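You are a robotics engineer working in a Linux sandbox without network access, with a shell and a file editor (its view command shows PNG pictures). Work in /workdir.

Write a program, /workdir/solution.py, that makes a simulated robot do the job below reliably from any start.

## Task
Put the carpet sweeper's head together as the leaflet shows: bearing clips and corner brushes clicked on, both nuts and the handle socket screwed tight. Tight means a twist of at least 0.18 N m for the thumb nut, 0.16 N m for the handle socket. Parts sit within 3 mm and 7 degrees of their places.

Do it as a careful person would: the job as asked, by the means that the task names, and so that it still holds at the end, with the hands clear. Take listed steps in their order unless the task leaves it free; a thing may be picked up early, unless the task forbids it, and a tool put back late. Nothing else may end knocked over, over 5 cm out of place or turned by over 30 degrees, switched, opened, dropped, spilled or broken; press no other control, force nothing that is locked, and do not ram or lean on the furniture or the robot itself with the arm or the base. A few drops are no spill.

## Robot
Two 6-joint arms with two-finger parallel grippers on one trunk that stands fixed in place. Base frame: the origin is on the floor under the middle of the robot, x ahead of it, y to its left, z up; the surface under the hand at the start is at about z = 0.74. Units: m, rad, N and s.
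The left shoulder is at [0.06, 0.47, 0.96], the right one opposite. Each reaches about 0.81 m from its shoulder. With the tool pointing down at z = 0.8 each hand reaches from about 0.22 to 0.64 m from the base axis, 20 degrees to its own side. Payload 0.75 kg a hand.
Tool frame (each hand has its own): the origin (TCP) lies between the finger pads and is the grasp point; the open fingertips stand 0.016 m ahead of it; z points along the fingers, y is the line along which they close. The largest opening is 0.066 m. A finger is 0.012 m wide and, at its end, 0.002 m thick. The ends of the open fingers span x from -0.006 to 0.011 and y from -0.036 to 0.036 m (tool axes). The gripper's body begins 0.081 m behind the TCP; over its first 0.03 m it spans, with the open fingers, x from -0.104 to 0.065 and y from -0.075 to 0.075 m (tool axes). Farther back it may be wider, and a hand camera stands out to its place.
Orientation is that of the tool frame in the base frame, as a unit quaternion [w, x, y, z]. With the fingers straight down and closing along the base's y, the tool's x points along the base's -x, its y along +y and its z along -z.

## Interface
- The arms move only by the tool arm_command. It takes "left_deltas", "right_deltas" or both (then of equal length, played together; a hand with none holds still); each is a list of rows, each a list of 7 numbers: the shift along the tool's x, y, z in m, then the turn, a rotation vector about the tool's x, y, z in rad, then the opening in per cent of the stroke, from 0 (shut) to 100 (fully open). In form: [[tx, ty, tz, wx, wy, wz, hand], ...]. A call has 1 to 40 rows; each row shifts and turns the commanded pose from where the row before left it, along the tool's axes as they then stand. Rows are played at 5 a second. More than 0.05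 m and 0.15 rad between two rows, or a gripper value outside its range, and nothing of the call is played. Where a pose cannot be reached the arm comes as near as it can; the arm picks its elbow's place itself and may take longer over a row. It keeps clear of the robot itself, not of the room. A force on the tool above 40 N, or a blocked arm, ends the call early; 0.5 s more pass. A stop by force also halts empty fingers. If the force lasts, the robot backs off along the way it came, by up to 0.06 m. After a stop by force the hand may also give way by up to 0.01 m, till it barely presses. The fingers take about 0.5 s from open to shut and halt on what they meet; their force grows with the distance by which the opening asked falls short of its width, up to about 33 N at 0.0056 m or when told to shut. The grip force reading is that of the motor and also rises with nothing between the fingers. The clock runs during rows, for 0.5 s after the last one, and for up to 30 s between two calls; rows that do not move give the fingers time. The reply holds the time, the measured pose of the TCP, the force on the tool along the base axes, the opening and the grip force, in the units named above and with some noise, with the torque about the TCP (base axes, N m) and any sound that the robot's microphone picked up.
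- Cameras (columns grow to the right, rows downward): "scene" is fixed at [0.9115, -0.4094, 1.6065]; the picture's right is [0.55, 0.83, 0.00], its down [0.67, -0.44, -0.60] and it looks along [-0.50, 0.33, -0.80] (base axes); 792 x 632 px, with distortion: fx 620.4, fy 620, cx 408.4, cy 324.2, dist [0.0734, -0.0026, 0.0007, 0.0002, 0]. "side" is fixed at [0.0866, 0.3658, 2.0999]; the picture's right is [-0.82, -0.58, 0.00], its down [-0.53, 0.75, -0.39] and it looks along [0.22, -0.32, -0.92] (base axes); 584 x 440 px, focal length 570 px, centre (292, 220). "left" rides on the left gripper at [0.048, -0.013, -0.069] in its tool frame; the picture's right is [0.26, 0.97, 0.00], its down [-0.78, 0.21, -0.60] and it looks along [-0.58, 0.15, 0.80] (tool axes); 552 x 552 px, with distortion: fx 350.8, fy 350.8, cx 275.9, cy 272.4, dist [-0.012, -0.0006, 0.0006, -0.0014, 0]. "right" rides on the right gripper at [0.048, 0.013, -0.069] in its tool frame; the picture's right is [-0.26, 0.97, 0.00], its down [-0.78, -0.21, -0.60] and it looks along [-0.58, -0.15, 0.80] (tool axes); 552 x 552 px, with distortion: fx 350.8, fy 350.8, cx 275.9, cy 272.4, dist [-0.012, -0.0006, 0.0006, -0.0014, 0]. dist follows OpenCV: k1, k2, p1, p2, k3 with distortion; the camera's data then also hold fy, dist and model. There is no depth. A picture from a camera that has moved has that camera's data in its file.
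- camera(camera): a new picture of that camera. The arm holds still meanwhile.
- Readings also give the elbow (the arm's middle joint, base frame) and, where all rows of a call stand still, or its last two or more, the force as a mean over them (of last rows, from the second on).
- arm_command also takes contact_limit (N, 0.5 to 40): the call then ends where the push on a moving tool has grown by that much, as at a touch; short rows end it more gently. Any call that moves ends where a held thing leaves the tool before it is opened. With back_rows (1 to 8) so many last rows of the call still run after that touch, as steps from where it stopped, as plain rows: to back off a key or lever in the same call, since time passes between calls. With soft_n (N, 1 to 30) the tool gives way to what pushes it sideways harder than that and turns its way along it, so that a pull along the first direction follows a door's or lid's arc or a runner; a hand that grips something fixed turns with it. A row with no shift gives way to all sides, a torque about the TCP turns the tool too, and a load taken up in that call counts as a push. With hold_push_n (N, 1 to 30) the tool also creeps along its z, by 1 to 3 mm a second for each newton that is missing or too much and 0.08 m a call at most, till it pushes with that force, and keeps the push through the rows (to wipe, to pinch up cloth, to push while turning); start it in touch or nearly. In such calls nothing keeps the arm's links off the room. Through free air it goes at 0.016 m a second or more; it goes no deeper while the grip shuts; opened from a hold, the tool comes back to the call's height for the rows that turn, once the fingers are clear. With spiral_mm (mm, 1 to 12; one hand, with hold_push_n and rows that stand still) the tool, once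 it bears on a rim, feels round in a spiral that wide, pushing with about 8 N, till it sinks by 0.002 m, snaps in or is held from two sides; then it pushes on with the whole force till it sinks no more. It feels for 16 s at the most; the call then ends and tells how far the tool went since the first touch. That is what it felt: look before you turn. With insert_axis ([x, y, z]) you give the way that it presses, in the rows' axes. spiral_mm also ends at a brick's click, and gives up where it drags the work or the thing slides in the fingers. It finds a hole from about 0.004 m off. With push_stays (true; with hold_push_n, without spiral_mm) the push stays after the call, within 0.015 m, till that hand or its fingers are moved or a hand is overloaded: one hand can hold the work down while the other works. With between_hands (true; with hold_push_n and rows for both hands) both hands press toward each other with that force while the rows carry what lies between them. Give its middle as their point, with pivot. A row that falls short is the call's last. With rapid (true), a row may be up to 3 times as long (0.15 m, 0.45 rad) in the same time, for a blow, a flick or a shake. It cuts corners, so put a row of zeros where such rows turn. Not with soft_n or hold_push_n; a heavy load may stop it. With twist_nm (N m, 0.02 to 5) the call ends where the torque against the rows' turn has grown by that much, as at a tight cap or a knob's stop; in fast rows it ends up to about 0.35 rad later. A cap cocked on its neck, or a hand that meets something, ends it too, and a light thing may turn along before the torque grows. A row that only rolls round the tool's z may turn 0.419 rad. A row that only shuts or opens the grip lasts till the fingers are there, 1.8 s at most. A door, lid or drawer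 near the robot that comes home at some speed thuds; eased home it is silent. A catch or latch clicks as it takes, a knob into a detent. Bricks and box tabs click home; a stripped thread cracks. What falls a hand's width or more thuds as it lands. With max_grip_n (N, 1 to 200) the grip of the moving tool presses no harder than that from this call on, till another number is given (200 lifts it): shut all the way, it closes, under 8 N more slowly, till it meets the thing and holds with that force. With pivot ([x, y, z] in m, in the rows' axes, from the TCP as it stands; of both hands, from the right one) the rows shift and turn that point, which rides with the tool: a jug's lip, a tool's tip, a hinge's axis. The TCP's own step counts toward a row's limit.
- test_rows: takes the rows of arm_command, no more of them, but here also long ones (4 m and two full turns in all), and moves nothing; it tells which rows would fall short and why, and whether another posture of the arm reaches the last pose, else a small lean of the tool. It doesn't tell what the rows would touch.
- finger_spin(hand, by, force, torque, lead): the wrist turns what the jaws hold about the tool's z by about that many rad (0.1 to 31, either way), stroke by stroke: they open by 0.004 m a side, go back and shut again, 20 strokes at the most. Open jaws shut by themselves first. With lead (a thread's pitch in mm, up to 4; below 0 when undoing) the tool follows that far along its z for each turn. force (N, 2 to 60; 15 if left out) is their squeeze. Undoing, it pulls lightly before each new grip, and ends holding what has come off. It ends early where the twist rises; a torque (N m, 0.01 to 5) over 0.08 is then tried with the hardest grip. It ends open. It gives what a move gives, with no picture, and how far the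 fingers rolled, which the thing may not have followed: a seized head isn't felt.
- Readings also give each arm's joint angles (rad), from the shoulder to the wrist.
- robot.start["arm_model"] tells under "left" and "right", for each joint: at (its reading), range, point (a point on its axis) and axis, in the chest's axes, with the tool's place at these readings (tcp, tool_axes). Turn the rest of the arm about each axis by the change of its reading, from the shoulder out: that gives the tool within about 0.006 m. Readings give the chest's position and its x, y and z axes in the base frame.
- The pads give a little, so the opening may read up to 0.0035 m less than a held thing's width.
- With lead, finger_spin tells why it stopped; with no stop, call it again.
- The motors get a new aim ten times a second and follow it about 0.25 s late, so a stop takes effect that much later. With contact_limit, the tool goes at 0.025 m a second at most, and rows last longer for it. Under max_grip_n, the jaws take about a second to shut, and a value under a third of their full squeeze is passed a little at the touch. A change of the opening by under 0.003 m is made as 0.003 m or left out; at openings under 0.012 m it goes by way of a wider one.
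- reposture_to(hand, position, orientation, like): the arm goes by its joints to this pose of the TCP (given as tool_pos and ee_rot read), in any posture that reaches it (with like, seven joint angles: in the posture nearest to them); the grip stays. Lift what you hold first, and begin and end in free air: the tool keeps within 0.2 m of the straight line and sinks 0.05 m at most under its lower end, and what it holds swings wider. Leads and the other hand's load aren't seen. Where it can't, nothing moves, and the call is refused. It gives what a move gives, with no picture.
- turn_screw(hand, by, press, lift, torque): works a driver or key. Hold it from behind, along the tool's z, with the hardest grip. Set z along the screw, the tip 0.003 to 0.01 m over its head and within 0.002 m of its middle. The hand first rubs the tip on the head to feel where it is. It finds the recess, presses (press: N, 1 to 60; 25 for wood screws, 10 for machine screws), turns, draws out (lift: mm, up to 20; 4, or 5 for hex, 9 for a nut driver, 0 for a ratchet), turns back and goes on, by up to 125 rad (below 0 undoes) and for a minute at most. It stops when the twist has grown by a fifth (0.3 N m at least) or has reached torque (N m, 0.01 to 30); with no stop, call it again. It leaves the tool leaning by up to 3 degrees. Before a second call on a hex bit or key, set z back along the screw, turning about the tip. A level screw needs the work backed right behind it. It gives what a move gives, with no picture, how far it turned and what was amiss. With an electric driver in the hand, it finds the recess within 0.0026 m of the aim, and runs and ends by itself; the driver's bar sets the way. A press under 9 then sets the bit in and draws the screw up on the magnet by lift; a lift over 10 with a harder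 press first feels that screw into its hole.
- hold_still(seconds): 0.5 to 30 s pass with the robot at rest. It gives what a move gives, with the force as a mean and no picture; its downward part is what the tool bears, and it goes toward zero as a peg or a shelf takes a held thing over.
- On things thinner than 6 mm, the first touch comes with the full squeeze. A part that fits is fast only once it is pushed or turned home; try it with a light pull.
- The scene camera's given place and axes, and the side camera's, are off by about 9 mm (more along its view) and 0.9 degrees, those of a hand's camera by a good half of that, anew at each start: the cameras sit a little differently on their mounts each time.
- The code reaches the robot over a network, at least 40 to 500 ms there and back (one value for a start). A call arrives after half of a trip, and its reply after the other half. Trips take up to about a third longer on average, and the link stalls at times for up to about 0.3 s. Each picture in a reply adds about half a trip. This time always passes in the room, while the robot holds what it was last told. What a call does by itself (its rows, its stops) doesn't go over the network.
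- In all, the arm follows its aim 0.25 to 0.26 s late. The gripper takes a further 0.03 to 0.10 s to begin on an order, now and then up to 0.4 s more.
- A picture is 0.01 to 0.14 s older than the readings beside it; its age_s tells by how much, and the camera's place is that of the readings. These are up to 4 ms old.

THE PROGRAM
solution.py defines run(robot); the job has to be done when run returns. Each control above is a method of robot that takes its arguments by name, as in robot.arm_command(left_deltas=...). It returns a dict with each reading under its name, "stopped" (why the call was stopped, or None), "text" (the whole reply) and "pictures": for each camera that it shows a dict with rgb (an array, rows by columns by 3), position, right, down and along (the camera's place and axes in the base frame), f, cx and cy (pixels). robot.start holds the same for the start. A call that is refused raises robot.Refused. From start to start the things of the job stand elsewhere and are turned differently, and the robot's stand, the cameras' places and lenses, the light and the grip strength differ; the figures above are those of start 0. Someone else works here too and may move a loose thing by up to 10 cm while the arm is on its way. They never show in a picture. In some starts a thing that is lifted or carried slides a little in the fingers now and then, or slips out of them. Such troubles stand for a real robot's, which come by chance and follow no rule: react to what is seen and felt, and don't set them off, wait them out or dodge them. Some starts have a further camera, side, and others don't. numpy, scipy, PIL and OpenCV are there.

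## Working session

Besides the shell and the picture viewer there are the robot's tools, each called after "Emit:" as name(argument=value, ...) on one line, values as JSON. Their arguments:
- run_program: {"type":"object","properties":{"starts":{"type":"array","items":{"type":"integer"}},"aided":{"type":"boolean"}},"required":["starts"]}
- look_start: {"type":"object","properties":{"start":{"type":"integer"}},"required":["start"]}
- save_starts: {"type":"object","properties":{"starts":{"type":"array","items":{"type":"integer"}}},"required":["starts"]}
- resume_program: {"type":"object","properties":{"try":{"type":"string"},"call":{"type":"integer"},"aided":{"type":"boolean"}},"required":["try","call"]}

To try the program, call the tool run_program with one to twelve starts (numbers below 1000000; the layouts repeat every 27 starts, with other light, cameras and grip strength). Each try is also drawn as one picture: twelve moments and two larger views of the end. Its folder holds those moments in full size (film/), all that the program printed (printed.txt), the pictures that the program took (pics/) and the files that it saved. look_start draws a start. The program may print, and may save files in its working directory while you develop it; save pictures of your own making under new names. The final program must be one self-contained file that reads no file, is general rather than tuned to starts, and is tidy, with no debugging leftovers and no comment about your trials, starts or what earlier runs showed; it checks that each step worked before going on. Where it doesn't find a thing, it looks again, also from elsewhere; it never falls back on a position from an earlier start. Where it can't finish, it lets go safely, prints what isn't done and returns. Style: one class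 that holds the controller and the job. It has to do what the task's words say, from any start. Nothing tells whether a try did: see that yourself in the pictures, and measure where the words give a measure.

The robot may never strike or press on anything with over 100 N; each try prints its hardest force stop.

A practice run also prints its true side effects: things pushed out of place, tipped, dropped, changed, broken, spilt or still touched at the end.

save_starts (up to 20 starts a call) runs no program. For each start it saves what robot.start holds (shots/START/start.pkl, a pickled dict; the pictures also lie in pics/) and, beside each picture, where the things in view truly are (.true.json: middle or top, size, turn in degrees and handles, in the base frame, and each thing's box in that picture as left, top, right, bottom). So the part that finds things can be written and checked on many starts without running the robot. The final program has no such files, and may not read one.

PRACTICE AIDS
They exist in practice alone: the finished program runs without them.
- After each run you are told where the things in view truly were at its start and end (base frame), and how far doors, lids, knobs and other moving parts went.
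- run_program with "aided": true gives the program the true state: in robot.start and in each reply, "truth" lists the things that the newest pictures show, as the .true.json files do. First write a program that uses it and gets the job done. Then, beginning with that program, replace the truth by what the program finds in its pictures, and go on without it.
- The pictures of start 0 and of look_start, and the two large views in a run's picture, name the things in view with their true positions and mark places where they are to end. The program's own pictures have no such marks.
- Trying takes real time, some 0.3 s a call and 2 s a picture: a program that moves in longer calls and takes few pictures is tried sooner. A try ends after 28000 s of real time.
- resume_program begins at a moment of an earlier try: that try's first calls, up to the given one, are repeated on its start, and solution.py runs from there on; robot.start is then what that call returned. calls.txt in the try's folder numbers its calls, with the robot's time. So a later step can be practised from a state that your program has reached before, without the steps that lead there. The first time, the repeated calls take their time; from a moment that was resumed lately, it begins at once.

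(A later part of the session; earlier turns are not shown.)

```bash
cd /workdir; cat src/head.txt src/kin.py src/shapes.py src/models.py
```

```text
"""Puts the head of a carpet sweeper together.

All things are known by their shapes. The hand cameras lay these on the edges in their pictures, and a Kalman filter
keeps the poses of the board, the parts, the cameras and the soft arms. Poses are 4 x 4 matrices in the axes of the
board, with the origin on the mat under the middle of the sweeper's frame. The board is slid to where the right arm
reaches all seats from above, the parts are fitted in the order of the leaflet, and the board is slid back.
"""
import collections
import contextlib
import copy
import itertools
import math

import cv2
import numpy as np
from scipy.linalg import block_diag
from scipy.spatial import ConvexHull
from scipy.spatial.transform import Rotation
import math
import numpy as np
import cv2

def rot(v):
    """Rotation matrix of a rotation vector."""
    return cv2.Rodrigues(np.asarray(v, float).reshape(3))[0]

def rotvec(R):
    """Rotation vector of a rotation matrix."""
    v = np.array([R[2, 1] - R[1, 2], R[0, 2] - R[2, 0], R[1, 0] - R[0, 1]]) / 2
    s, c = np.linalg.norm(v), (np.trace(R) - 1) / 2
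    if s < 1e-4 and c < 0:
        return cv2.Rodrigues(np.ascontiguousarray(R, float))[0].ravel()
    return v * (math.atan2(s, c) / s) if s > 1e-12 else v

def rx(a):
    c, s = math.cos(a), math.sin(a)
    return np.array([[1, 0, 0], [0, c, -s], [0, s, c]])

def ry(a):
    c, s = math.cos(a), math.sin(a)
    return np.array([[c, 0, s], [0, 1, 0], [-s, 0, c]])

def rz(a):
    c, s = math.cos(a), math.sin(a)
    return np.array([[c, -s, 0], [s, c, 0], [0, 0, 1]])

def pose(p=(0, 0, 0), R=None):
    T = np.eye(4)
    T[:3, 3] = p
    if R is not None:
        T[:3, :3] = R
    return T

def inv(T):
    return pose(-T[:3, :3].T @ T[:3, 3], T[:3, :3].T)

def apply(T, P):
    return np.asarray(P, float) @ T[:3, :3].T + T[:3, 3]

def unit(v):
    v = np.asarray(v, float)
    return v / (np.linalg.norm(v, axis=-1, keepdims=True) + 1e-12)

def quat_matrix(q):
    w, x, y, z = unit(q)
    return np.array([[1 - 2 * (y * y + z * z), 2 * (x * y - w * z), 2 * (x * z + w * y)],
                     [2 * (x * y + w * z), 1 - 2 * (x * x + z * z), 2 * (y * z - w * x)],
                     [2 * (x * z - w * y), 2 * (y * z + w * x), 1 - 2 * (x * x + y * y)]])

def wrap(a):
    return (a + np.pi) % (2 * np.pi) - np.pi

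def step_of(d):
    return pose(d[:3], rot(d[3:]))

def gap(A, B):
    """The step that leads from pose A to pose B, in A's axes."""
    D = inv(A) @ B
    return np.concatenate([D[:3, 3], rotvec(D[:3, :3])])

def carried(T):
    """Turns a small step of a frame into that of a pose T which rides on it."""
    A = np.kron(np.eye(2), T[:3, :3].T)
    A[:3, 3:] = T[:3, :3].T @ np.cross(np.eye(3), T[:3, 3]).T
    return A

def spread(shift, turn, T=np.eye(4)):
    """Covariance of a step from T by so many m and rad, along and about the outer axes."""
    root = np.kron(np.eye(2), T[:3, :3].T) * np.concatenate([np.ones(3) * shift, np.ones(3) * turn])
    return root @ root.T

def level(T):
    """The pose without its height and its tilts."""
    return pose([*T[:2, 3], 0], rz(math.atan2(T[1, 0], T[0, 0])))

def planar(before, after):
    """The level motion that takes two points most nearly to two others."""
    a, b = np.diff(before, axis=0)[0], np.diff(after, axis=0)[0]
    R = rz(math.atan2(b[1], b[0]) - math.atan2(a[1], a[0]))
    return pose((np.mean(after, axis=0) - R @ np.mean(before, axis=0)) * [1, 1, 0], R)

UPPER, FORE, HAND = math.hypot(0.3, 0.06), 0.3, 0.2
CRANK = math.atan2(0.06, 0.3)
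SHOULDER = {'left': np.array([0.06, 0.47, 0.96]), 'right': np.array([0.06, -0.47, 0.96])}
LOW = np.array([-3.05, -1.81, CRANK, -3.05, -1.83, -3.05])
HIGH = np.array([3.05, 1.22, 3.1, 3.05, 2.19, 3.05])
FLANGE = ry(np.pi / 2)

def chain(hand, q):
    """Tool pose, and the points and axes of the six joints."""
    s = SHOULDER[hand]
    R0 = rz(q[0])
    elbow = s + R0 @ ry(q[1]) @ np.array([0.06, 0, 0.3])
    R2 = R0 @ ry(q[1] + q[2] - np.pi / 2)
    wrist = elbow + R2[:, 0] * FORE
    R3 = R2 @ rx(q[3])
    R4 = R3 @ ry(q[4])
    T = pose(wrist + R4[:, 0] * HAND, R4 @ rx(q[5]) @ FLANGE)
    return T, np.array([s, s, elbow, wrist, wrist, wrist]), np.array([R0[:, 2], R0[:, 1], R0[:, 1], R2[:, 0], R3[:, 1], R4[:, 0]])

def fk(hand, q):
    return chain(hand, q)[0]

def jacobian(hand, q):
    T, P, A = chain(hand, q)
    return np.vstack([np.cross(A, T[:3, 3] - P).T, A.T])

def loads(hand, q):
    """Torque of the arm's own weight about each joint, in N m."""
    T, P, A = chain(hand, q)
    hand_at = P[3] + 0.45 * (T[:3, 3] - P[3]) - 0.015 * T[:3, 0]
    weights = ((P[1] + P[2]) / 2, 7.85, 2), ((P[2] + P[3]) / 2, 7.36, 3), (hand_at, 7.85, 6)
    return sum(w * (np.arange(6) < n) * ((p[0] - P[:, 0]) * A[:, 1] - (p[1] - P[:, 1]) * A[:, 0]) for p, w, n in weights)

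def stretch(hand, T):
    return np.linalg.norm(T[..., :3, 3] - HAND * T[..., :3, 2] - SHOULDER[hand], axis=-1)

def ik(hand, T):
    """Joint angles for tool poses, with the elbow up; NaN where they are out of reach."""
    w, d = T[..., :3, 3] - HAND * T[..., :3, 2] - SHOULDER[hand], stretch(hand, T)
    d = np.where((d > 0.12) & (d < UPPER + FORE), d, np.nan)
    bend = np.arccos((d * d - UPPER ** 2 - FORE ** 2) / (2 * UPPER * FORE))
    rise = np.arcsin(w[..., 2] / d) + np.arctan2(FORE * np.sin(bend), UPPER + FORE * np.cos(bend))
    turn, dip = np.arctan2(w[..., 1], w[..., 0]), bend - rise
    ahead = np.stack([np.cos(turn) * np.cos(dip), np.sin(turn) * np.cos(dip), -np.sin(dip)], -1)
    left = np.stack([-np.sin(turn), np.cos(turn), 0 * turn], -1)
    M = np.stack([ahead, left, np.cross(ahead, left)], -2) @ T[..., :3, :3]
    return np.stack([turn, np.pi / 2 - CRANK - rise, bend + CRANK, np.arctan2(M[..., 1, 2], -M[..., 2, 2]),
                     np.arccos(np.clip(M[..., 0, 2], -1, 1)), np.arctan2(M[..., 0, 1], -M[..., 0, 0])], -1)

def reaches(hand, T, margin=0.0):
    """Whether the arm gets to tool poses, well within its joints' ranges and short of being stretched."""
    q, room = ik(hand, T), 0.06 + margin * np.array([5, 2, 2, 15, 5, 15])
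    return np.all((q > LOW + room) & (q < HIGH - room), axis=-1) & (q[..., 4] > 0.2 + 10 * margin) & (stretch(hand, T) < 0.594 - margin)
import itertools
import numpy as np
from scipy.linalg import block_diag
from scipy.spatial import ConvexHull
from kin import *

MAT, TABLE, DARK, WOOD, YELLOW, BLUE, RED, STEEL, CREAM, BRASS, GREY, ANY, BRISTLE, GLARE = range(14)
BOTH, UP = (-1, 1), np.array([0, 0, 1.0])


def solid(corners, colour, sharp=True):
    """A convex solid, in mm; only a sharp one shows its edges in a picture."""
    return np.array(corners, float) / 1000, colour, sharp


def box(x, y, z, colour, sharp=True):
    return solid(list(itertools.product(x, y, z)), colour, sharp)


def cylinder(axis, span, radius, colour, at=(0, 0), sharp=True):
    """A cylinder along an axis (0, 1 or 2); at holds its two other coordinates."""
    sides = 12 if radius < 5 else 24
    turn = np.arange(sides) * 2 * np.pi / sides
    ring = np.column_stack([np.cos(turn), np.sin(turn)]) * radius * (1 + 3.3 / sides ** 2) + at
    return solid(np.vstack([np.insert(ring, axis, end, axis=1) for end in span]), colour, sharp)


def hull(a, b):
    return np.vstack([a[0], b[0]]), *a[1:]


class Shape:
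    """A rigid thing made of convex solids, with points along its edges; of each edge about so many (most) are looked for."""

    def __init__(self, solids, step=0.002, most=1000):
        planes, edges = [], []
        for i, (corners, _, _) in enumerate(solids):
            hull = ConvexHull(corners)
            planes.append(np.unique(hull.equations.round(6), axis=0))
            normal = hull.equations[:, :3]
            for (f, k), g in np.ndenumerate(hull.neighbors):
                if f < g and normal[f] @ normal[g] < 0.9999:
                    a, b = corners[np.delete(hull.simplices[f], k)]
                    n = max(1, round(np.linalg.norm(b - a) / step))
                    along = a + (np.arange(n)[:, None] + 0.5) / n * (b - a)
                    sought = np.arange(n) % (1 + n // most) == n // most // 2
                    edges.append(np.column_stack([along, np.tile([*(b - a) / n, *normal[f], *normal[g], i], (n, 1)), sought]))
        self.corners = np.vstack([s[0] for s in solids])
        self.low, self.high = self.corners.min(0), self.corners.max(0)
        self.middle, self.radius = (self.low + self.high) / 2, math.dist(self.low, self.high) / 2
        self.colour = np.array([s[1] for s in solids])
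        self.planes = np.vstack(planes).astype(np.float32)
        self.first = np.cumsum([0] + [len(p) for p in planes[:-1]])
        P, tangent, a, b, number, sought = np.hsplit(np.vstack(edges), [3, 6, 9, 12, 13])
        number = number.ravel().astype(int)
        over_a, over_b = (self._filling(P + 2e-4 * unit(d)) for d in (a - b, b - a))
        crease = (a * b).sum(1) < 0.8
        seam = crease & ((over_a < 0) != (over_b < 0)) & (np.maximum(over_a, over_b) == self.colour[number])
        seam &= self._filling(P + 2e-4 * (a + b)) < 0
        buried = (over_a >= 0) & (over_b >= 0)
        keep = np.array([s[2] for s in solids])[number] & ~seam & ~buried & (sought.ravel() > 0)
        self.point, self.tangent, self.crease = P[keep], tangent[keep], crease[keep]
        self.faces = a[keep], b[keep]
        cell = np.unique(np.floor(P[~buried] / 0.003), axis=0, return_index=True)[1]
        self.skin = P[~buried][cell]

    def _outside(self, P):
        """How far each point lies outside of each solid."""
        return np.maximum.reduceat(P.astype(np.float32) @ self.planes[:, :3].T + self.planes[:, 3], self.first, axis=1)

    def _filling(self, P):
        d = self._outside(P)
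        return np.where(d.min(1) < 0, self.colour[d.argmin(1)], -1)

    def distance(self, P, most):
        """Least distance of the points from the shape, up to most; negative within it."""
        P = P[np.all((P > self.low - most) & (P < self.high + most), axis=1)]
        return min(most, float(self._outside(P).min())) if len(P) else most

    def resting(self, R, at):
        """Its pose when it lies on a level top at this point, turned by R."""
        return pose(np.subtract(at, [0, 0, (self.corners @ R[2]).min()]), R)

    def outline(self, eye):
        """Which edge points are on a crease or a rim as seen from eye."""
        a, b = (((eye - self.point) * n).sum(1) > 0 for n in self.faces)
        return np.flatnonzero((a != b) | (self.crease & a))

    def cast(self, eye, rays, shrink=0.0):
        """For each ray, how many of its lengths away it meets the shape, and the colour there."""
        rays = np.where(np.abs(rays) < 1e-9, 1e-9, rays)
        depth, colour = np.full(len(rays), np.inf), np.full(len(rays), ANY)
        a, b = (self.low - eye) / rays, (self.high - eye) / rays
        near = np.flatnonzero(np.maximum(np.minimum(a, b).max(1), 0) < np.maximum(a, b).min(1))
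        height = (self.planes @ [*eye, 1] + shrink).astype(np.float32)
        for k in np.array_split(near, -(-len(near) // 1000)) if len(near) else ():
            fall = rays[k].astype(np.float32) @ -self.planes[:, :3].T + np.float32(1e-12)
            t = height / fall
            enter = np.maximum.reduceat(np.where(fall > 0, t, 0), self.first, axis=1)
            leave = np.minimum.reduceat(np.where(fall < 0, t, 1e6), self.first, axis=1)
            enter[(enter >= leave) | (enter <= 0)] = np.inf
            depth[k], colour[k] = enter.min(1), self.colour[enter.argmin(1)]
        return depth, colour


def first_hits(members, eye, rays, shrink):
    """Depth and colour of what each ray meets first among shapes at their poses."""
    depth, colour = np.full(len(rays), np.inf), np.full(len(rays), ANY)
    for T, shape in members:
        d, c = shape.cast((eye - T[:3, 3]) @ T[:3, :3], rays @ T[:3, :3], shrink)
        nearer = d < depth
        depth[nearer], colour[nearer] = d[nearer], c[nearer]
    return depth, colour


class Group(Shape):
    """Bodies taken as one shape."""

    def __init__(self, bodies):
        self.members = [(body.T, body.shape) for body in bodies]
        self.point = np.vstack([apply(T, shape.point) for T, shape in self.members])
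        self.tangent, *self.faces = np.hstack([np.array([shape.tangent, *shape.faces]) @ T[:3, :3].T for T, shape in self.members])
        self.crease = np.concatenate([shape.crease for _, shape in self.members])

    def cast(self, eye, rays, shrink=0.0):
        return first_hits(self.members, eye, rays, shrink)


class Body:
    """A thing, a hand or a camera, posed on its parent; without a parent, on the board."""

    def __init__(self, kind, local, parent=None, shape=None):
        self.kind, self.local, self.parent, self.shape = kind, local, parent, shape

    @property
    def T(self):
        return self.parent.T @ self.local if self.parent else self.local

    def apart(self, other, most):
        """Distance between the shapes of two bodies, up to most."""
        M = inv(other.T) @ self.T
        if other.shape.distance(apply(M, [self.shape.middle]), most + self.shape.radius) >= most + self.shape.radius:
            return most
        return min(other.shape.distance(apply(M, self.shape.skin), most), self.shape.distance(apply(inv(M), other.shape.skin), most))

    def overlaps(self, other):
        """Whether the two bodies can't both be where they are said to be."""
        M = inv(other.T) @ self.T
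        return any(np.all(np.abs(apply(N, a.shape.middle) - b.shape.middle) < (b.shape.high - b.shape.low) / 2 + 0.002)
                   for a, b, N in ((self, other, M), (other, self, inv(M))))

    def effect(self):
        """The step of the pose, in its own axes, that a change of each of its unknowns makes."""
        return np.eye(6)

    def correct(self, change):
        self.local = self.local @ step_of(change)
from shapes import *


def mirrored(solids, *axes):
    """The solids together with their mirror images along each of the axes."""
    for k in axes:
        solids = solids + [(corners * np.where(np.arange(3) == k, -1, 1), *rest) for corners, *rest in solids]
    return solids


def frame_solids():
    inner, outer = (70, 73.1), (97, 100)

    def wall(x0, x1, y, bevel):
        side = (x0, 24), (x1, 24), (x0, 32.8), (x1, 32.8), (x0 + 2.1, 34.9), (x1 - bevel, 34.9)
        return solid([(x, v, z) for x, z in side for v in y], DARK)

    quarter = [wall(35.4, 72, inner, 0), wall(35.4, 72, outer, 0), wall(3.4, 28.6, inner, 2.1),
               box((22.1, 24.1), (64, 70), (11.5, 34.9), DARK), box((29, 31), (64, 70), (11.5, 34.9), DARK)]
    end = [box((72.1, 88), (-100, 100), (10, 34.9), DARK), box((22.5, 72.1), (-70, 70), (10, 11.6), DARK),
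           box((88, 91.8), (-103.8, 103.8), (12, 23.9), DARK),
           cylinder(2, (34.9, 60.8), 6.9, DARK, (80, 0)), cylinder(2, (60.8, 95.8), 2.9, STEEL, (80, 0))]
    side = [box((-72.1, 72.1), inner, (10, 24), DARK), box((-72.1, 72.1), outer, (10, 24), DARK),
            wall(-28.6, 28.6, outer, 2.1), box((-88, 88), (100, 103.8), (12, 23.9), DARK),
            box((-86.9, -73.1), (100, 134), (10, 14.8), DARK), cylinder(2, (14.8, 26), 2.8, STEEL, (-80, 127))]
    return mirrored(quarter, 0, 1) + mirrored(end, 0) + mirrored(side, 1)


def board_solids():
    solids = [box((-240, 120), (-440, 440), (-0.4, 0), MAT), box((-240, 120), (-440, 440), (-8, -0.4), WOOD)]
    solids += mirrored([box((93, 101), (-84, 84), (0, 15.8), WOOD)], 0)
    solids += mirrored([box((-65, 65), (105, 113), (0, 15.8), WOOD)], 1)
    for s in BOTH:
        solids += [box((-44, -16), (y + s * 11.5, y + s * 15.5), (0, 28), WOOD) for y in (-220, -278, -336, -394)]
        solids += [box((46, 74), (-310 + s * 69.5, -310 + s * 73.5), (0, 28), WOOD),
                   box((-165, -125), (-60 + s * 45, -60 + s * 55), (0, 9.8), WOOD)]
        solids += [box((x + t * 2, x + t * 12), (160 + s * 58, 160 + s * 68), (0, 18), WOOD)
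                   for x in (-145, -205) for t in BOTH]
    return solids


def pan_solids():
    levels = (17, 66.4, -21), (19, 68.5, 9)
    side = solid([(x - t, s * y, z) for x, y, z in levels for t in (0, 2.5) for s in BOTH], BLUE)
    end = solid([(s * x, y - t, z) for x, y, z in levels for t in (0, 2.5) for s in BOTH], BLUE)
    middle = [box((-17, 17), (-66.4, 66.4), (-23, -21), BLUE), box((-15, 15), (-5.8, 5.8), (-21, 23), BLUE)]
    return middle + mirrored([side], 0) + mirrored([end], 1)


def clip_solids():
    leg = solid([(x, y, z) for x in (4.9, 11) for y, z in ((2, -6.7), (4.4, -6.7), (3.8, -14), (4.4, -14))], YELLOW)
    return [box((-11, 11), (-4.4, 4.4), (-6.7, 14), YELLOW)] + mirrored([leg], 0, 1)


def wheel_solids():
    return [hull(cylinder(1, (-7, 7), 21, DARK), cylinder(1, (-5, 5), 23, DARK)), cylinder(1, (-7.3, 7.3), 16, STEEL),
            cylinder(1, (-11.1, 11.1), 5.3, STEEL), cylinder(1, (-14.5, 14.5), 2.9, STEEL)]


def finger_solids(side):
    tip = [(x, side * y, z) for x, z in ((8.6, 16), (-1.35, 15.1)) for y in (0, 1.5)]
    waist = [(x, side * y, z) for x, z in ((18.2, -34), (-19.6, -34.9)) for y in (5, 23.9)]
    root = [(x, side * y, z) for x, z in ((27, -47), (30, -55), (26, -64), (-30, -58), (-27, -66)) for y in (6, 27)]
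    return [solid(tip + waist, DARK), solid(waist + root, DARK, False),
            box((-25, 24), (side * 3, side * 27), (-82, -60), DARK, False)]


SHAPES = {name: Shape(solids) for name, solids in {
    'board': board_solids(),
    'frame': frame_solids(),
    'roller': [cylinder(1, (-62.3, 62.3), 9, ANY, sharp=False), cylinder(1, (-80, 80), 2.9, STEEL),
               cylinder(1, (-61, 61), 19.8, BRISTLE, sharp=False)] + mirrored([cylinder(1, (78.1, 92), 7.7, DARK)], 1),
    'clip': clip_solids(),
    'wheel': wheel_solids(),
    'pan': pan_solids(),
    'comb': [box((-3.5, 3.5), (-69, 69), (5, 20), GREY), box((-1.5, 1.5), (-57, 57), (-14, 5), ANY, False)]
            + mirrored([box((-1.5, 1.5), (57, 69), (-20, 5), GREY)], 1),
    'brush': [hull(cylinder(2, (-5, 9.3), 9, CREAM), cylinder(2, (-5, 11), 7.8, CREAM)), cylinder(2, (-11, -5), 17, BRISTLE, sharp=False)],
    'hood': [box((-92.3, 92.3), (-104.3, 104.3), (-24.5, 12), RED), box((-92.6, 92.6), (-17, 17), (12, 24.5), RED)]
            + mirrored([cylinder(2, (24, 24.7), 4, ANY, (80, 0))], 0),
    'yoke': [box((-12, 12), (-92, 92), (-17, -9.3), STEEL), cylinder(2, (-9.3, 2.7), 10.9, STEEL),
             cylinder(2, (2.7, 17), 3.1, STEEL)] + mirrored([cylinder(2, (-10, -9.1), 3.8, ANY, (0, 80))], 1),
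    'nut': [cylinder(2, (-3, 6.8), 13, BRASS), cylinder(2, (-7, -3), 8, BRASS), cylinder(2, (-7.1, 7), 2.9, ANY)],
    'socket': [cylinder(2, (-40, 40), 12.2, DARK), cylinder(2, (-40.2, 0), 4.3, ANY), cylinder(2, (0, 40.2), 8.7, ANY)],
    'palm': [box((-27, 27), (-75, 75), (-112, -81), DARK, False), box((36, 68), (-28, 28), (-100, -62), DARK, False),
             solid([(x, y, z) for x, z in ((-27, -112), (-90, -85), (-111, -125), (-70, -148), (-27, -135)) for y in (-25, 25)], DARK, False),
             box((-30, 30), (-33, 33), (-225, -112), DARK, False)],
    -1: finger_solids(-1),
    1: finger_solids(1),
}.items()}
SHAPES['room'] = Shape([box((-266, 450), (-665, 665), (-40, -8), TABLE, False), box((-280, -266), (-665, 665), (-40, -8), WOOD, False),
                        solid([(x, y, z) for x, z in ((160, -8), (310, 270), (400, -8)) for y in (-250, 250)], ANY, False),
                        box((-40, 260), (515, 665), (-8, 50), ANY, False), box((-900, 450), (-700, -665), (-8, 900), ANY, False)], 0.03)
SHAPES['platform'] = Shape([box((-150, 185), (-650, 650), (765, 835), DARK, False)], 0.03)


def on_mat(P):
    """How far inside the mat's edge points lie, as seen from above."""
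    board = SHAPES['board']
    return np.minimum(P - board.low, board.high - P)[..., :2].min(-1)


def grips(width, yaw, leans, depths, points=((0, 0, 0),), middle=3.6, cost=0.0):
    """Ways to hold a part, each as the tool's pose in the part's axes, the width held and a cost.

    The fingers close along the part's y turned by yaw, lean about that line by up to so many degrees
    and reach one of the depths beyond one of the points, which lies at this middle along the tool's x.
    The first depth and point are the best.
    """
    turns = [rz(math.radians(yaw)) @ ry(math.radians(180 + lean)) for lean in range(-min(leans, 165), leans + 1, 15)]
    return [(pose((point + R @ [-middle, 0, depth - 16]) / 1000, R), width / 1000, cost + 0.12 * i + math.dist(point, points[0]) / 200)
            for R in turns for i, depth in enumerate(depths) for point in points]


class Kind:
    """What is known of a kind of part; lengths are given in mm and angles in degrees.

    colour: the one to look for. fold: in how many turns about its z it is the same.
    rests: how it may lie on a flat top, as its tilts about x and y and the turn about the vertical after which
    it looks the same; it may be put down in the first so many (stands) of these ways, if need be to tip over from there.
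    seats and cradles: where such parts belong and where they wait. entry: how far above its seat it first meets the rest.
    lean: how far the hand may lean at the seat. rolls: turns about its y after which it is the same, too.
    """

    def __init__(self, colour, fold, rests, stands, seats, entry, lean, holds, cradles=(), rolls=(0,)):
        self.colour, self.stands, self.entry, self.lean = colour, stands, entry / 1000, math.radians(lean)
        self.turns = np.array([pose(R=rz(2 * np.pi * i / fold) @ ry(math.radians(roll))) for roll in rolls for i in range(fold)])
        self.rests = [(rx(math.radians(x)) @ ry(math.radians(y)), period) for x, y, period in rests]
        self.seats, self.cradles = ([pose(np.array(p[:3]) / 1000, rz(math.radians(sum(p[3:])))) for p in ps] for ps in (seats, cradles))
        self.grips, self.widths, self.costs = map(np.array, zip(*holds))


KINDS = {
    'roller': Kind(BRISTLE, 2, [(0, 0, 180)], 0, [(0, 0, 27.5)], 10.5, 30, grips(40, 90, 45, (5,)), [(60, -310, 25)]),
    'clip': Kind(YELLOW, 2, [(90, 0, 360), (0, 0, 180), (180, 0, 180), (0, 90, 360)], 2, [(0, 71.5, 41.6), (0, -71.5, 41.6)],
                 7.5, 45, grips(22, 90, 180, (6, 2.5, -0.5), [(0, 0, 5)]) + grips(8.8, 0, 135, (4,), [(0, 0, 5)], cost=4)),
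    'wheel': Kind(DARK, 2, [(0, 0, 180), (68, 0, 360), (35, 0, 360)], 0, [(x, y, 27) for y in (85, -85) for x in (32, -32)], 13.5, 30,
                  grips(14.6, 0, 0, (-10.5,)) + grips(46, 90, 90, (4, 1), cost=4),
                  [(-30.5, y, 25) for y in (-220, -278, -336, -394)], range(0, 360, 15)),
    'pan': Kind(BLUE, 2, [(0, 0, 180), (0, 94, 360)], 1, [(51.5, 0, 34.6), (-51.5, 0, 34.6)], 23.5, 30,
                grips(11.6, 0, 60, (6,), [(0, 0, 14)])),
    'comb': Kind(GREY, 2, [(0, 0, 180), (0, 87, 360)], 0, [(26.5, 0, 37.8), (-26.5, 0, 37.8)], 17.2, 30,
                 grips(7, 90, 30, (4,), [(0, y, 15) for y in (0, 22, -22)]), [(-145, 160, 22.7), (-205, 160, 22.7)]),
    'brush': Kind(CREAM, 24, [(0, 0, 0), (45, 0, 360), (120, 0, 360), (180, 0, 0)], 3, [(-80, 127, 25.8), (-80, -127, 25.8)],
                  11.5, 15, grips(18, 0, 90, (5, 2), [(0, 0, 4)]) + grips(36, 0, 180, (3,), [(0, 0, -8)], cost=4)),
    'hood': Kind(RED, 2, [(0, 0, 180)], 1, [(0, 0, 51.5)], 35, 45, grips(34, 0, 45, (4, 1.5), [(0, 0, 18)])),
    'yoke': Kind(STEEL, 2, [(0, 0, 180), (0, 108, 360)], 1, [(0, 0, 93, 90)], 19.8, 15,
                 grips(24, 90, 30, (3,), [(0, 0, -12.5)]), [(-145, -60, 27)]),
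    'nut': Kind(BRASS, 24, [(0, 0, 0), (90, 0, 360), (40, 0, 360), (180, 0, 0)], 2, [(80, 0, 90.7), (-80, 0, 90.7)], 12.1, 0,
                grips(26, 0, 180, (3.5,), [(0, 0, 2)], 0)),
    'socket': Kind(DARK, 24, [(90, 0, 360), (0, 0, 0), (180, 0, 0)], 2, [(0, 0, 135.7)], 14.3, 0,
                   grips(24.4, 0, 135, (8,), [(0, 0, z) for z in (15, 28, 0)], 0)),
}


class Part(Body):
    """A part of the sweeper. It is known while its place is, and done once it sits where it belongs."""

    def __init__(self, kind):
        super().__init__(kind, np.eye(4), shape=SHAPES[kind])
        self.known = self.done = False
        self.support, self.threaded, self.sense, self.clicks = None, None, 0.0, 0
```

```bash
cd /workdir; cat src/vision.py src/belief.py src/detect.py
```

```text
import numpy as np
import cv2
from shapes import *

# For each colour: the logarithms of red over green, of blue over green and of the brightness; then their spreads.
PALETTE = np.array([
    [-0.13, -0.15, 4.55, 0.025, 0.025, 0.30], [0.09, -0.25, 4.95, 0.025, 0.06, 0.30],
    [0.04, -0.08, 3.85, 0.04, 0.06, 0.45], [0.26, -0.47, 4.30, 0.05, 0.11, 0.40],
    [0.28, -1.30, 4.75, 0.05, 0.40, 0.33], [-0.42, 0.26, 4.20, 0.18, 0.11, 0.35],
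    [1.00, -0.27, 4.35, 0.27, 0.09, 0.36], [0.04, -0.18, 4.75, 0.05, 0.11, 0.46],
    [0.08, -0.22, 4.90, 0.035, 0.09, 0.45], [0.28, -1.05, 4.60, 0.07, 0.28, 0.50],
    [0.02, -0.09, 4.55, 0.03, 0.05, 0.35], [0.10, -0.25, 4.40, 0.25, 0.35, 0.60],
    [0.04, -0.12, 3.75, 0.05, 0.07, 0.40], [0.10, -0.60, 5.35, 0.09, 0.20, 0.15]], np.float32)


def sample(image, uv):
    flat = uv.reshape(-1, uv.shape[-2], 2).astype(np.float32)
    found = cv2.remap(image, flat, None, cv2.INTER_LINEAR, borderMode=cv2.BORDER_REPLICATE)
    return found.reshape(uv.shape[:-1] + image.shape[2:])


def likeness(hue, colour):
    """Log likelihood of picture values under a colour."""
    centre, width = PALETTE[colour, :3], PALETTE[colour, 3:]
    return -3 * np.log1p((((hue - centre) / width) ** 2).sum(-1) / 3) - np.log(width).sum(-1)


class View:
    """A picture, and the body of the camera that took it. The mat tells its tint, near the one known so far."""

    def __init__(self, picture, lens, tint=None):
        self.lens, self.placed = lens, False
        self.f = np.array([picture['f'], picture.get('fy', picture['f'])])
        self.c = np.array([picture['cx'], picture['cy']])
        self.dist = np.array(picture.get('dist', [0] * 5), float)
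        self.rgb = np.asarray(picture['rgb'])
        self.size = np.array(self.rgb.shape[1::-1])
        self.tone = cv2.GaussianBlur(self.rgb.astype(np.float32), (0, 0), 0.7) + 8
        red, green, blue = cv2.split(self.tone)
        self.hue = np.log(cv2.merge([red / green, blue / green, (red + green + blue) / 3]))
        off, self.tint = self.hue[::6, ::6].reshape(-1, 3) - PALETTE[MAT, :3], np.zeros(3) if tint is None else tint
        for width in (0.08, 0.06, 0.04, 0.04) if tint is None else (0.04,) * 4:
            w = np.exp(-0.5 * (((off - self.tint) / [width, width, 0.3]) ** 2).sum(1))
            self.tint = (w @ off + 30 * self.tint) / (w.sum() + 30)
        self.hue -= self.tint.astype(np.float32)

    @property
    def T(self):
        return self.lens.T

    def pixels(self, X):
        """Pixels of points given in the camera's axes."""
        p = X[..., :2] / np.maximum(X[..., 2:], 1e-3)
        x, y = p[..., 0], p[..., 1]
        r2 = np.minimum(x * x + y * y, 4)
        k1, k2, p1, p2 = self.dist[:4]
        bend = np.stack([2 * p1 * x * y + p2 * (r2 + 2 * x * x), p1 * (r2 + 2 * y * y) + 2 * p2 * x * y], -1)
        return (p * (1 + k1 * r2 + k2 * r2 * r2)[..., None] + bend * (r2 < 4)[..., None]) * self.f + self.c

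    def project(self, P):
        return self.pixels(apply(inv(self.T), P))

    def rays(self, uv):
        """Directions through pixels, in the board's axes."""
        X = np.ones((len(uv), 3))
        X[:, :2] = (uv - self.c) / self.f
        for _ in range(2):
            X[:, :2] += (uv - self.pixels(X)) / self.f
        return X @ self.T[:3, :3].T

    def grid(self, step):
        return np.mgrid[step // 2:self.size[1]:step, step // 2:self.size[0]:step][::-1].reshape(2, -1).T.astype(float)

    def shows(self, uv):
        return np.all((uv > 3) & (uv < self.size - 4), axis=-1)

    def cast(self, bodies, rays, shrink=0.0):
        """Depth and colour of what each ray meets first."""
        return first_hits([(body.T, body.shape) for body in bodies], self.T[:3, 3], rays, shrink)

    def seams(self, T):
        """How clearly the two fine seams of the socket show where they would if it lay at T."""
        eye = apply(inv(T), self.T[:3, 3])
        turn, z = np.meshgrid(math.atan2(eye[1], eye[0]) + np.linspace(-0.7, 0.7, 15), np.add.outer([-24.3, 20.2], np.arange(-10, 11) / 4))
        points = np.stack([12.2 * np.cos(turn), 12.2 * np.sin(turn), z], -1) / 1000
        grey = sample(self.hue[..., 2], self.project(apply(T, points))).mean(1).reshape(2, -1)
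        return np.clip((np.minimum(grey[:, :-8], grey[:, 8:]) - grey[:, 4:-4]).max(1), 0, 0.1).sum()

    def fit(self, body, others, doubt):
        """Lays a body's edges on the picture's: the step there, the doubt left and the share of edges found."""
        edges = Edges(self, body.shape, body.T, others)
        if edges.count < 12:
            return np.zeros(6), doubt, None
        swing = np.sqrt(np.percentile(((edges.slope @ doubt) * edges.slope).sum(1), 85))
        reach, firm, step = int(np.clip(2.5 * swing + 2, 3, 26)), np.linalg.inv(doubt), np.zeros(6)
        starts = np.random.default_rng(0).multivariate_normal(step, doubt, 2 * reach - 5) * (np.arange(2 * reach - 5) > 0)[:, None]
        for reach in (reach, 3):
            if step.any():
                edges = Edges(self, body.shape, body.T @ step_of(step), others)
                if edges.count < 12:
                    return np.zeros(6), doubt, None
            edges.search(reach)
            change, left, support = edges.settle(starts, step, firm, max(reach / 5, 1.2))
            step, starts = gap(body.T, body.T @ step_of(step) @ step_of(change)), np.zeros((1, 6))
        return step, left, support


class Edges:
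    """The edge points of a shape that a view should show, and the picture's edges near each."""

    def __init__(self, view, shape, T, others, most=450):
        M = inv(view.T) @ T
        k = shape.outline(inv(M)[:3, 3])
        X = apply(M, shape.point[k])
        uv = view.pixels(X)
        along = (view.pixels(X + 0.1 * shape.tangent[k] @ M[:3, :3].T) - uv) * 10
        share = np.minimum(np.linalg.norm(along, axis=1) / 2.5, 1) * (X[:, 2] > 0.015) * view.shows(uv)
        i = np.flatnonzero(np.arange(len(k)) * 0.618034 % 1 < share * min(1, 2 * most / (share.sum() + 1)))
        scene = [Body('', T, shape=shape), *others]
        i = i[view.cast(scene, X[i] @ view.T[:3, :3].T, 1.5e-4)[0] > 1 - 6e-4 / X[i, 2]]
        self.view, self.scene, self.count = view, scene, len(i)
        X = self.X = X[i]
        self.uv, self.along = uv[i], unit(along[i])
        self.normal = self.along[:, ::-1] * [1, -1]
        g = self.normal * view.f / X[:, 2:]
        g = np.column_stack([g, -(g * X[:, :2]).sum(1) / X[:, 2]]) @ M[:3, :3]
        self.slope = np.hstack([g, np.cross(shape.point[k[i]], g)])

    def search(self, reach):
        """Finds the best edges of the picture within so many pixels of each point."""
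        steps = np.arange(-reach - 2, reach + 3)
        line = self.uv[:, None] + steps[:, None] * self.normal[:, None]
        tones = [sample(self.view.tone, line + s * self.along[:, None]) for s in (-1.5, 0, 1.5)]
        tone = sum(tones) / 3
        rise = np.linalg.norm(tone[:, 2:] - tone[:, :-2], axis=2)
        before, here, after = rise[:, :-2], rise[:, 1:-1], rise[:, 2:]
        cross = np.linalg.norm(tones[2] - tones[0], axis=2)[:, 2:-2]
        strength = np.maximum((here - 0.7 * cross) / (tone[:, 2:-2].mean(2) + 14) - 0.03, 0)
        strength *= (here >= before) * (here > after) * self.view.shows(line[:, 2:-2]) / (strength + 0.15)
        strength *= self._sense(sample(self.view.hue, line))
        offset = steps[2:-2] + 0.5 * (after - before) / np.maximum(2 * here - before - after, 1e-6)
        best = np.argsort(-strength, axis=1)[:, :2 + reach // 3]
        self.strength = np.take_along_axis(strength, best, 1)
        self.offset = np.clip(np.take_along_axis(offset, best, 1), -reach - 1, reach + 1)

    def sides(self):
        """The colours that should lie behind and ahead of each point."""
        rays = self.view.rays(np.vstack([self.uv + s * self.normal for s in (-1.5, 1.5)]))
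        return self.view.cast(self.scene, rays)[1].reshape(2, -1)

    def _sense(self, hue):
        """How well the change of colour along each line suits the two sides of the edge. Only the mat's own rim is green."""
        a, b = self.sides()
        change = PALETTE[b, :3] - PALETTE[a, :3]
        weight = change / (PALETTE[a, 3:] ** 2 + PALETTE[b, 3:] ** 2)
        full = (weight * change).sum(1)[:, None]
        share = ((hue[:, 4:] - hue[:, :-4]) * weight[:, None]).sum(2) / (full + 1e-6)
        sense = np.where((full > 5) & (np.maximum(a, b) < ANY)[:, None], np.clip(0.2 + 2 * share, 0.05, 1), 1)
        rim = (np.minimum(a, b) == MAT) & np.isin(np.maximum(a, b), (TABLE, WOOD))
        redness = np.where((a == MAT)[:, None], hue[:, :-4, 0], hue[:, 4:, 0])
        return np.where(rim[:, None], sense * np.clip(1 - redness / 0.06, 0.05, 1), sense)

    def settle(self, starts, behind, firm, blur):
        """Slides the shape from each start to the nearest edges, and gives the best outcome."""
        for sigma in np.geomspace(blur, 0.9, 7):
            miss = (starts @ self.slope.T)[..., None] - self.offset
            w = self.strength * np.exp(-0.5 * (miss / sigma) ** 2)
            total = w.sum(2)
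            scale = 1 / (total + 0.12) / (4 * sigma ** 2)
            H = firm + (self.slope.T * (total * scale)[:, None]) @ self.slope
            pull = ((w * miss).sum(2) * scale) @ self.slope + (starts + behind) @ firm
            starts = starts - np.linalg.solve(H, pull[..., None])[..., 0]
        best = np.argmax(np.log(total + 0.12).sum(1) / 4 - (((starts + behind) @ firm) * (starts + behind)).sum(1) / 2)
        self.found = total[best] / (total[best] + 0.12)
        return starts[best], np.linalg.inv(H[best]), self.found.mean()
from shapes import *


class Arm(Body):
    """A tool frame. It truly lies off its reading by joint offsets, by sag and by a small rest."""

    REST = spread(0.0006, 0.003)
    DOUBT = block_diag(np.diag([0.03] * 6 + [0.003, 0.005, 0.015, 0.015]) ** 2, REST)

    def __init__(self, hand, base, q):
        super().__init__(hand, None, base)
        self.q, self.error = q, np.zeros(16)
        self.correct(0)

    def bent(self, q):
        """The true joint angles at the readings q."""
        return q + self.error[:6] + np.pad(self.error[6:10] * loads(self.kind, q)[1:5], 1)

    def correct(self, change):
        self.error += change
        self.local = fk(self.kind, self.bent(self.q)) @ step_of(self.error[10:])

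    def effect(self):
        J = np.kron(np.eye(2), self.local[:3, :3].T) @ jacobian(self.kind, self.bent(self.q))
        return np.hstack([J, (J * loads(self.kind, self.q))[:, 1:5], np.eye(6)])

    def angles(self, T):
        """The readings at which the tool truly stands at T; NaN if there are none."""
        q = ik(self.kind, inv(self.parent.T) @ T @ inv(step_of(self.error[10:])))
        return 2 * q - self.bent(q - self.error[:6]) - self.error[:6]


class Belief:
    """A Kalman filter over the unknowns of all bodies."""

    def __init__(self):
        self.at, self.P = {}, np.zeros((0, 0))

    def reset(self, body, doubt):
        """Takes the body's pose on its parent as known only so well, whatever was known before."""
        if body not in self.at:
            self.at[body] = slice(len(self.P), len(self.P) + len(doubt))
            self.P = np.pad(self.P, (0, len(doubt)))
        k = self.at[body]
        self.P[k] = self.P[:, k] = 0
        self.P[k, k] = doubt
        return body

    def loosen(self, body, doubt):
        self.P[self.at[body], self.at[body]] += doubt

    def jacobian(self, body, seen_from=None):
        """How the body's pose, as seen from another body, depends on the unknowns."""
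        J = carried(body.local) @ self.jacobian(body.parent) if body.parent else np.zeros((6, len(self.P)))
        if body in self.at:
            J[:, self.at[body]] += body.effect()
        return J - carried(inv(seen_from.T) @ body.T) @ self.jacobian(seen_from) if seen_from else J

    def attach(self, body, parent):
        """From now on the body rides on this parent."""
        J, k = self.jacobian(body, parent), self.at[body]
        self.P[k] = J @ self.P
        self.P[:, k] = self.P @ J.T
        body.local, body.parent = inv(parent.T) @ body.T if parent else body.T, parent

    def move(self, arm, q):
        """The arm stands at new readings; the farther it went, the less of its small rest still holds."""
        kept = math.exp(-np.linalg.norm(q - arm.q) / 0.5)
        k = slice(self.at[arm].stop - 6, self.at[arm].stop)
        self.P[k] *= kept
        self.P[:, k] *= kept
        self.P[k, k] += (1 - kept ** 2) * arm.REST
        arm.q = q
        arm.error[10:] *= kept
        arm.correct(0)

    def update(self, J, before, step, after):
        """A fit has moved the pose with the Jacobian J by step, and its doubt from before to after."""
        gain = self.P @ J.T @ np.linalg.inv(before)
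        change = gain @ step
        self.P -= gain @ (before - after) @ gain.T
        self.P = (self.P + self.P.T) / 2
        for body, k in self.at.items():
            body.correct(change[k])

    def measure(self, J, step, noise):
        """The pose with the Jacobian J was measured to lie a step away."""
        before = J @ self.P @ J.T + noise
        self.update(J, before, step, before * 0)
import copy
from vision import *
from models import *


def floor(kind, point):
    """The height of what a part lies on at a point: the yoke's two blocks, the mat or the table."""
    if kind == 'yoke' and np.all(np.abs(point - KINDS[kind].cradles[0][:3, 3])[:2] < [0.025, 0.07]):
        return 0.0098
    return 0 if on_mat(point) > 0 else -0.008


def lying_flat(kind, T, within):
    """The pose in which a part near T lies flat on its floor; None if that is too far from T."""
    shape, rests = SHAPES[kind], [rest for rest, _ in KINDS[kind].rests if KINDS[kind].stands and np.abs(rest[2]).max() > 0.9999]
    ups = np.array([rest[2] @ turn[:3, :3] for rest in rests for turn in KINDS[kind].turns]).reshape(-1, 3)
    if np.max(ups @ T[2, :3], initial=0) > 0.98:
        R = rot(np.cross(T[:3, :3] @ ups[np.argmax(ups @ T[2, :3])], UP)) @ T[:3, :3]
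        flat = shape.resting(R, [*T[:2, 3], floor(kind, T[:3, 3])])
        if np.abs(apply(flat - T, shape.corners)[:, 2]).max() < within:
            return flat


class Search:
    """Looks in a view for parts, among what the known bodies don't explain. Odd poses are likelier if a part has fallen."""

    def __init__(self, view, bodies, fallen=False):
        self.fallen = fallen
        self.view, self.bodies, self.maps = copy.copy(view), [Body(body.kind, body.T, shape=body.shape) for body in bodies], {}
        self.view.lens = Body('lens', view.T)
        rays = view.rays(view.grid(4))
        depth, colour = view.cast(bodies, rays)
        rows = len(range(2, view.size[1], 4))
        self.depth = np.minimum(depth, 5).reshape(rows, -1)
        self.spot = view.T[:3, 3] + rays.reshape(rows, -1, 3) * self.depth[..., None]
        self.like = [likeness(view.hue, c) for c in range(GLARE)]
        for c, also in ((YELLOW, GLARE), (BRASS, GLARE), (BRISTLE, WOOD), (STEEL, CREAM)):
            self.like[c] = np.maximum(self.like[c], likeness(view.hue, also))
        self.known = np.max(self.like, axis=0) - 2
        shaded = cv2.resize(np.all(np.abs(self.spot[..., :2]) < [0.088, 0.1], axis=-1).astype(np.uint8), tuple(view.size)) > 0
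        self.known[shaded] = np.maximum(self.known, self.like[DARK] - 0.8)[shaded]
        for c in np.unique(colour):
            where = cv2.dilate((colour == c).reshape(rows, -1).astype(np.uint8), np.ones((2, 2)))
            where = cv2.resize(where, tuple(view.size), interpolation=cv2.INTER_NEAREST) > 0
            self.known[where] = np.maximum(self.known, self.like[c])[where]
        self.like[ANY] = np.max(self.like[DARK:], axis=0) - 1

    def odds(self, colour):
        """For each pixel, how much better this colour explains it than the known bodies do."""
        if colour not in self.maps:
            self.maps[colour] = np.clip(self.like[colour] - self.known, 0 if colour == BRISTLE else -2, 2)
        return self.maps[colour]

    def paint(self, kind, T, shifts):
        """How well the colours suit a part at T, moved by each of the shifts in pixels: 1 at best."""
        view, shape = self.view, SHAPES[kind]
        corners = view.project(apply(T, shape.corners))
        uv = corners.min(0) + np.ptp(corners, axis=0) * (np.mgrid[-3:19, -3:19].reshape(2, -1).T + 0.5) / 16
        depth, colour = view.cast([Body(kind, T, shape=shape)], view.rays(uv))
        inside = np.isfinite(depth)
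        rim = (cv2.dilate(inside.reshape(22, 22).astype(np.uint8), np.ones((5, 5))).ravel() > 0) & ~inside
        at = uv + shifts[:, None]
        cell = np.clip(at // 4, 0, np.array(self.depth.shape[::-1]) - 1).astype(int)
        seen = view.shows(at) & (rim | (self.depth[cell[..., 1], cell[..., 0]] > depth - 0.015))
        worth = -1.3 * rim * np.maximum(sample(self.odds(KINDS[kind].colour), at), 0)
        for c in np.unique(colour[inside]):
            k = inside & (colour == c)
            worth[:, k] = sample(self.odds(c), at[:, k])
        return (worth * seen).sum(1) / (2 * inside.sum() + 1)

    def seeds(self, kind, colour, wanted):
        """Pixels around which there is most of a colour of the part, and the height of what lies behind them."""
        size = np.sort(SHAPES[kind].high - SHAPES[kind].low) * self.view.f[0] / np.median(self.depth) / 4
        heat = cv2.resize(np.maximum(self.odds(colour), -0.3), self.depth.shape[::-1], interpolation=cv2.INTER_AREA)
        heat = cv2.GaussianBlur(heat, (0, 0), min((0.28 if colour == KINDS[kind].colour else 0.1) * math.sqrt(size[1] * size[2]), 20))
        peaks = np.argwhere((heat == cv2.dilate(heat, np.ones((5, 5)))) & (heat > 0.12) & wanted(self.spot) & (self.spot[..., 2] < 0.1))
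        return [(peak[::-1] * 4.0 + 2, self.spot[(*peak, 2)]) for peak in sorted(peaks, key=lambda peak: -heat[tuple(peak)])]

    def guesses(self, kind, seed, level):
        """Poses in which the part may lie around a pixel, for each of its ways to rest or to lean; the best first."""
        view, shape, eye = self.view, SHAPES[kind], self.view.T[:3, 3]

        def placed(uv, R, top):
            ray = view.rays(uv[None])[0]
            top = floor(kind, placed(uv, R, 0)[:3, 3]) if top is None else top
            return pose(eye + ray * (top - (shape.corners @ R[2]).min() - eye[2]) / min(ray[2], -0.1), R)

        ways = [(rest, period, np.eye(3), None if level < 0.03 else level) for rest, period in KINDS[kind].rests]
        point = placed(seed, ways[0][0], 0)[:3, 3]
        if abs(on_mat(point) + shape.radius / 3) < 0.6 * shape.radius + 0.006:
            outward = unit([on_mat(point) - on_mat(point + 1e-4 * axis) for axis in np.eye(3)])
            most = math.asin(min(0.8, 0.02 / shape.radius))
            ways += [(*ways[0][:2], rot(np.cross(UP, outward) * tilt), -0.008) for tilt in np.linspace(most, 0.1, int(most / 0.14) + 1)]
        for rest, period, lean, top in ways:
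            found = []
            for yaw in range(0, max(period, 1), 20 if shape.radius < 0.05 else 10):
                R, uv = lean @ rz(math.radians(yaw)) @ rest, seed
                for reach in (0.6, 0.15):
                    T = placed(uv, R, top)
                    shifts = np.mgrid[-3:4, -3:4].reshape(2, -1).T / 3 * reach * shape.radius * view.f / math.dist(eye, T[:3, 3])
                    scores = self.paint(kind, T, shifts)
                    uv = uv + shifts[scores.argmax()]
                found.append((scores.max(), placed(uv, R, top)))
            yield sorted(found, key=lambda guess: -guess[0])

    def tumbled(self, kind, guesses):
        """Better guesses for a part that may lean on anything: the best ones are tilted at random, less and less."""
        rng, eye, radius = np.random.default_rng(0), self.view.T[:3, 3], SHAPES[kind].radius
        guesses = sorted(guesses, key=lambda guess: -guess[0])[:4]
        for width in np.array([0.7, 0.5, 0.3, 0.2, 0.1]) * min(1, 0.04 / radius):
            shifts = np.mgrid[-2:3, -2:3].reshape(2, -1).T * min(0.3 * width * radius, 0.005)
            for i, (_, T) in list(enumerate(guesses)) * 12:
                T = pose(T[:3, 3] + unit(T[:3, 3] - eye) * rng.normal() * width * radius / 2, rot(rng.normal(size=3) * width) @ T[:3, :3])
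                scores = self.paint(kind, T, shifts * self.view.f / math.dist(eye, T[:3, 3]))
                if scores.max() > guesses[i][0]:
                    guesses[i] = scores.max(), pose(self.view.T[:3, :2] @ shifts[scores.argmax()]) @ T
        return guesses

    def find(self, kind, wanted, count=3, care=2):
        """Likely poses of such a part at the wanted spots, each after its grade; the best first."""
        found, colours = [], [KINDS[kind].colour] + [STEEL] * (kind == 'wheel')
        for seed, level in [seed for colour in colours for seed in self.seeds(kind, colour, wanted)[:count]]:
            guesses = [guess for way in self.guesses(kind, seed, level) for guess in way[:care]]
            least = max(0.03, max(guess[0] for guess in guesses) - 0.15 * care)
            graded = [self.grade(kind, T) for score, T in guesses if score > least]
            if self.fallen and graded and max(grade for grade, _ in graded) < 1.3:
                graded += [self.grade(kind, T, True) for _, T in self.tumbled(kind, guesses)]
            found += sorted(graded, key=lambda g: -g[0])[:care - 1]
        return sorted(found, key=lambda g: -g[0])

    def grade(self, kind, T, rough=False):
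        """Fits a part near T. Its grade is the sum of how well its edges and its colours agree, each up to 1.

        Away from the mat's edge, lying flat is likelier than any other pose. A nut's collar has more edges to show than its top.
        """
        shape, flat = SHAPES[kind], lying_flat(kind, T, 0.002)
        slack = 0.002 + 0.03 * shape.radius
        leans = abs(on_mat(T[:3, 3])) < shape.radius and abs(KINDS[kind].rests[0][0][2] @ T[2, :3]) > 0.55
        doubt = spread(2 * slack, min(0.15, 0.006 / shape.radius)) if rough else spread([slack, slack, 0.0015], [0.07, 0.07, 0.1], T)
        tries = [(T, doubt, 0.04 if leans or self.fallen and flat is None else 0.2)]
        if flat is not None:
            tries.append((flat, spread([slack, slack, 6e-4], [0.008, 0.008, 0.1], flat), 0))
        graded = []
        for T, doubt, odd in tries:
            step, _, support = self.view.fit(Body(kind, T, shape=shape), self.bodies, doubt)
            T = T @ step_of(step)
            collar = 0.15 * (kind == 'nut' and T[2, 2] < -0.7)
            graded.append(((support or 0) + self.paint(kind, T, np.zeros((1, 2)))[0] - odd + collar, T))
        return max(graded, key=lambda g: g[0])
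```

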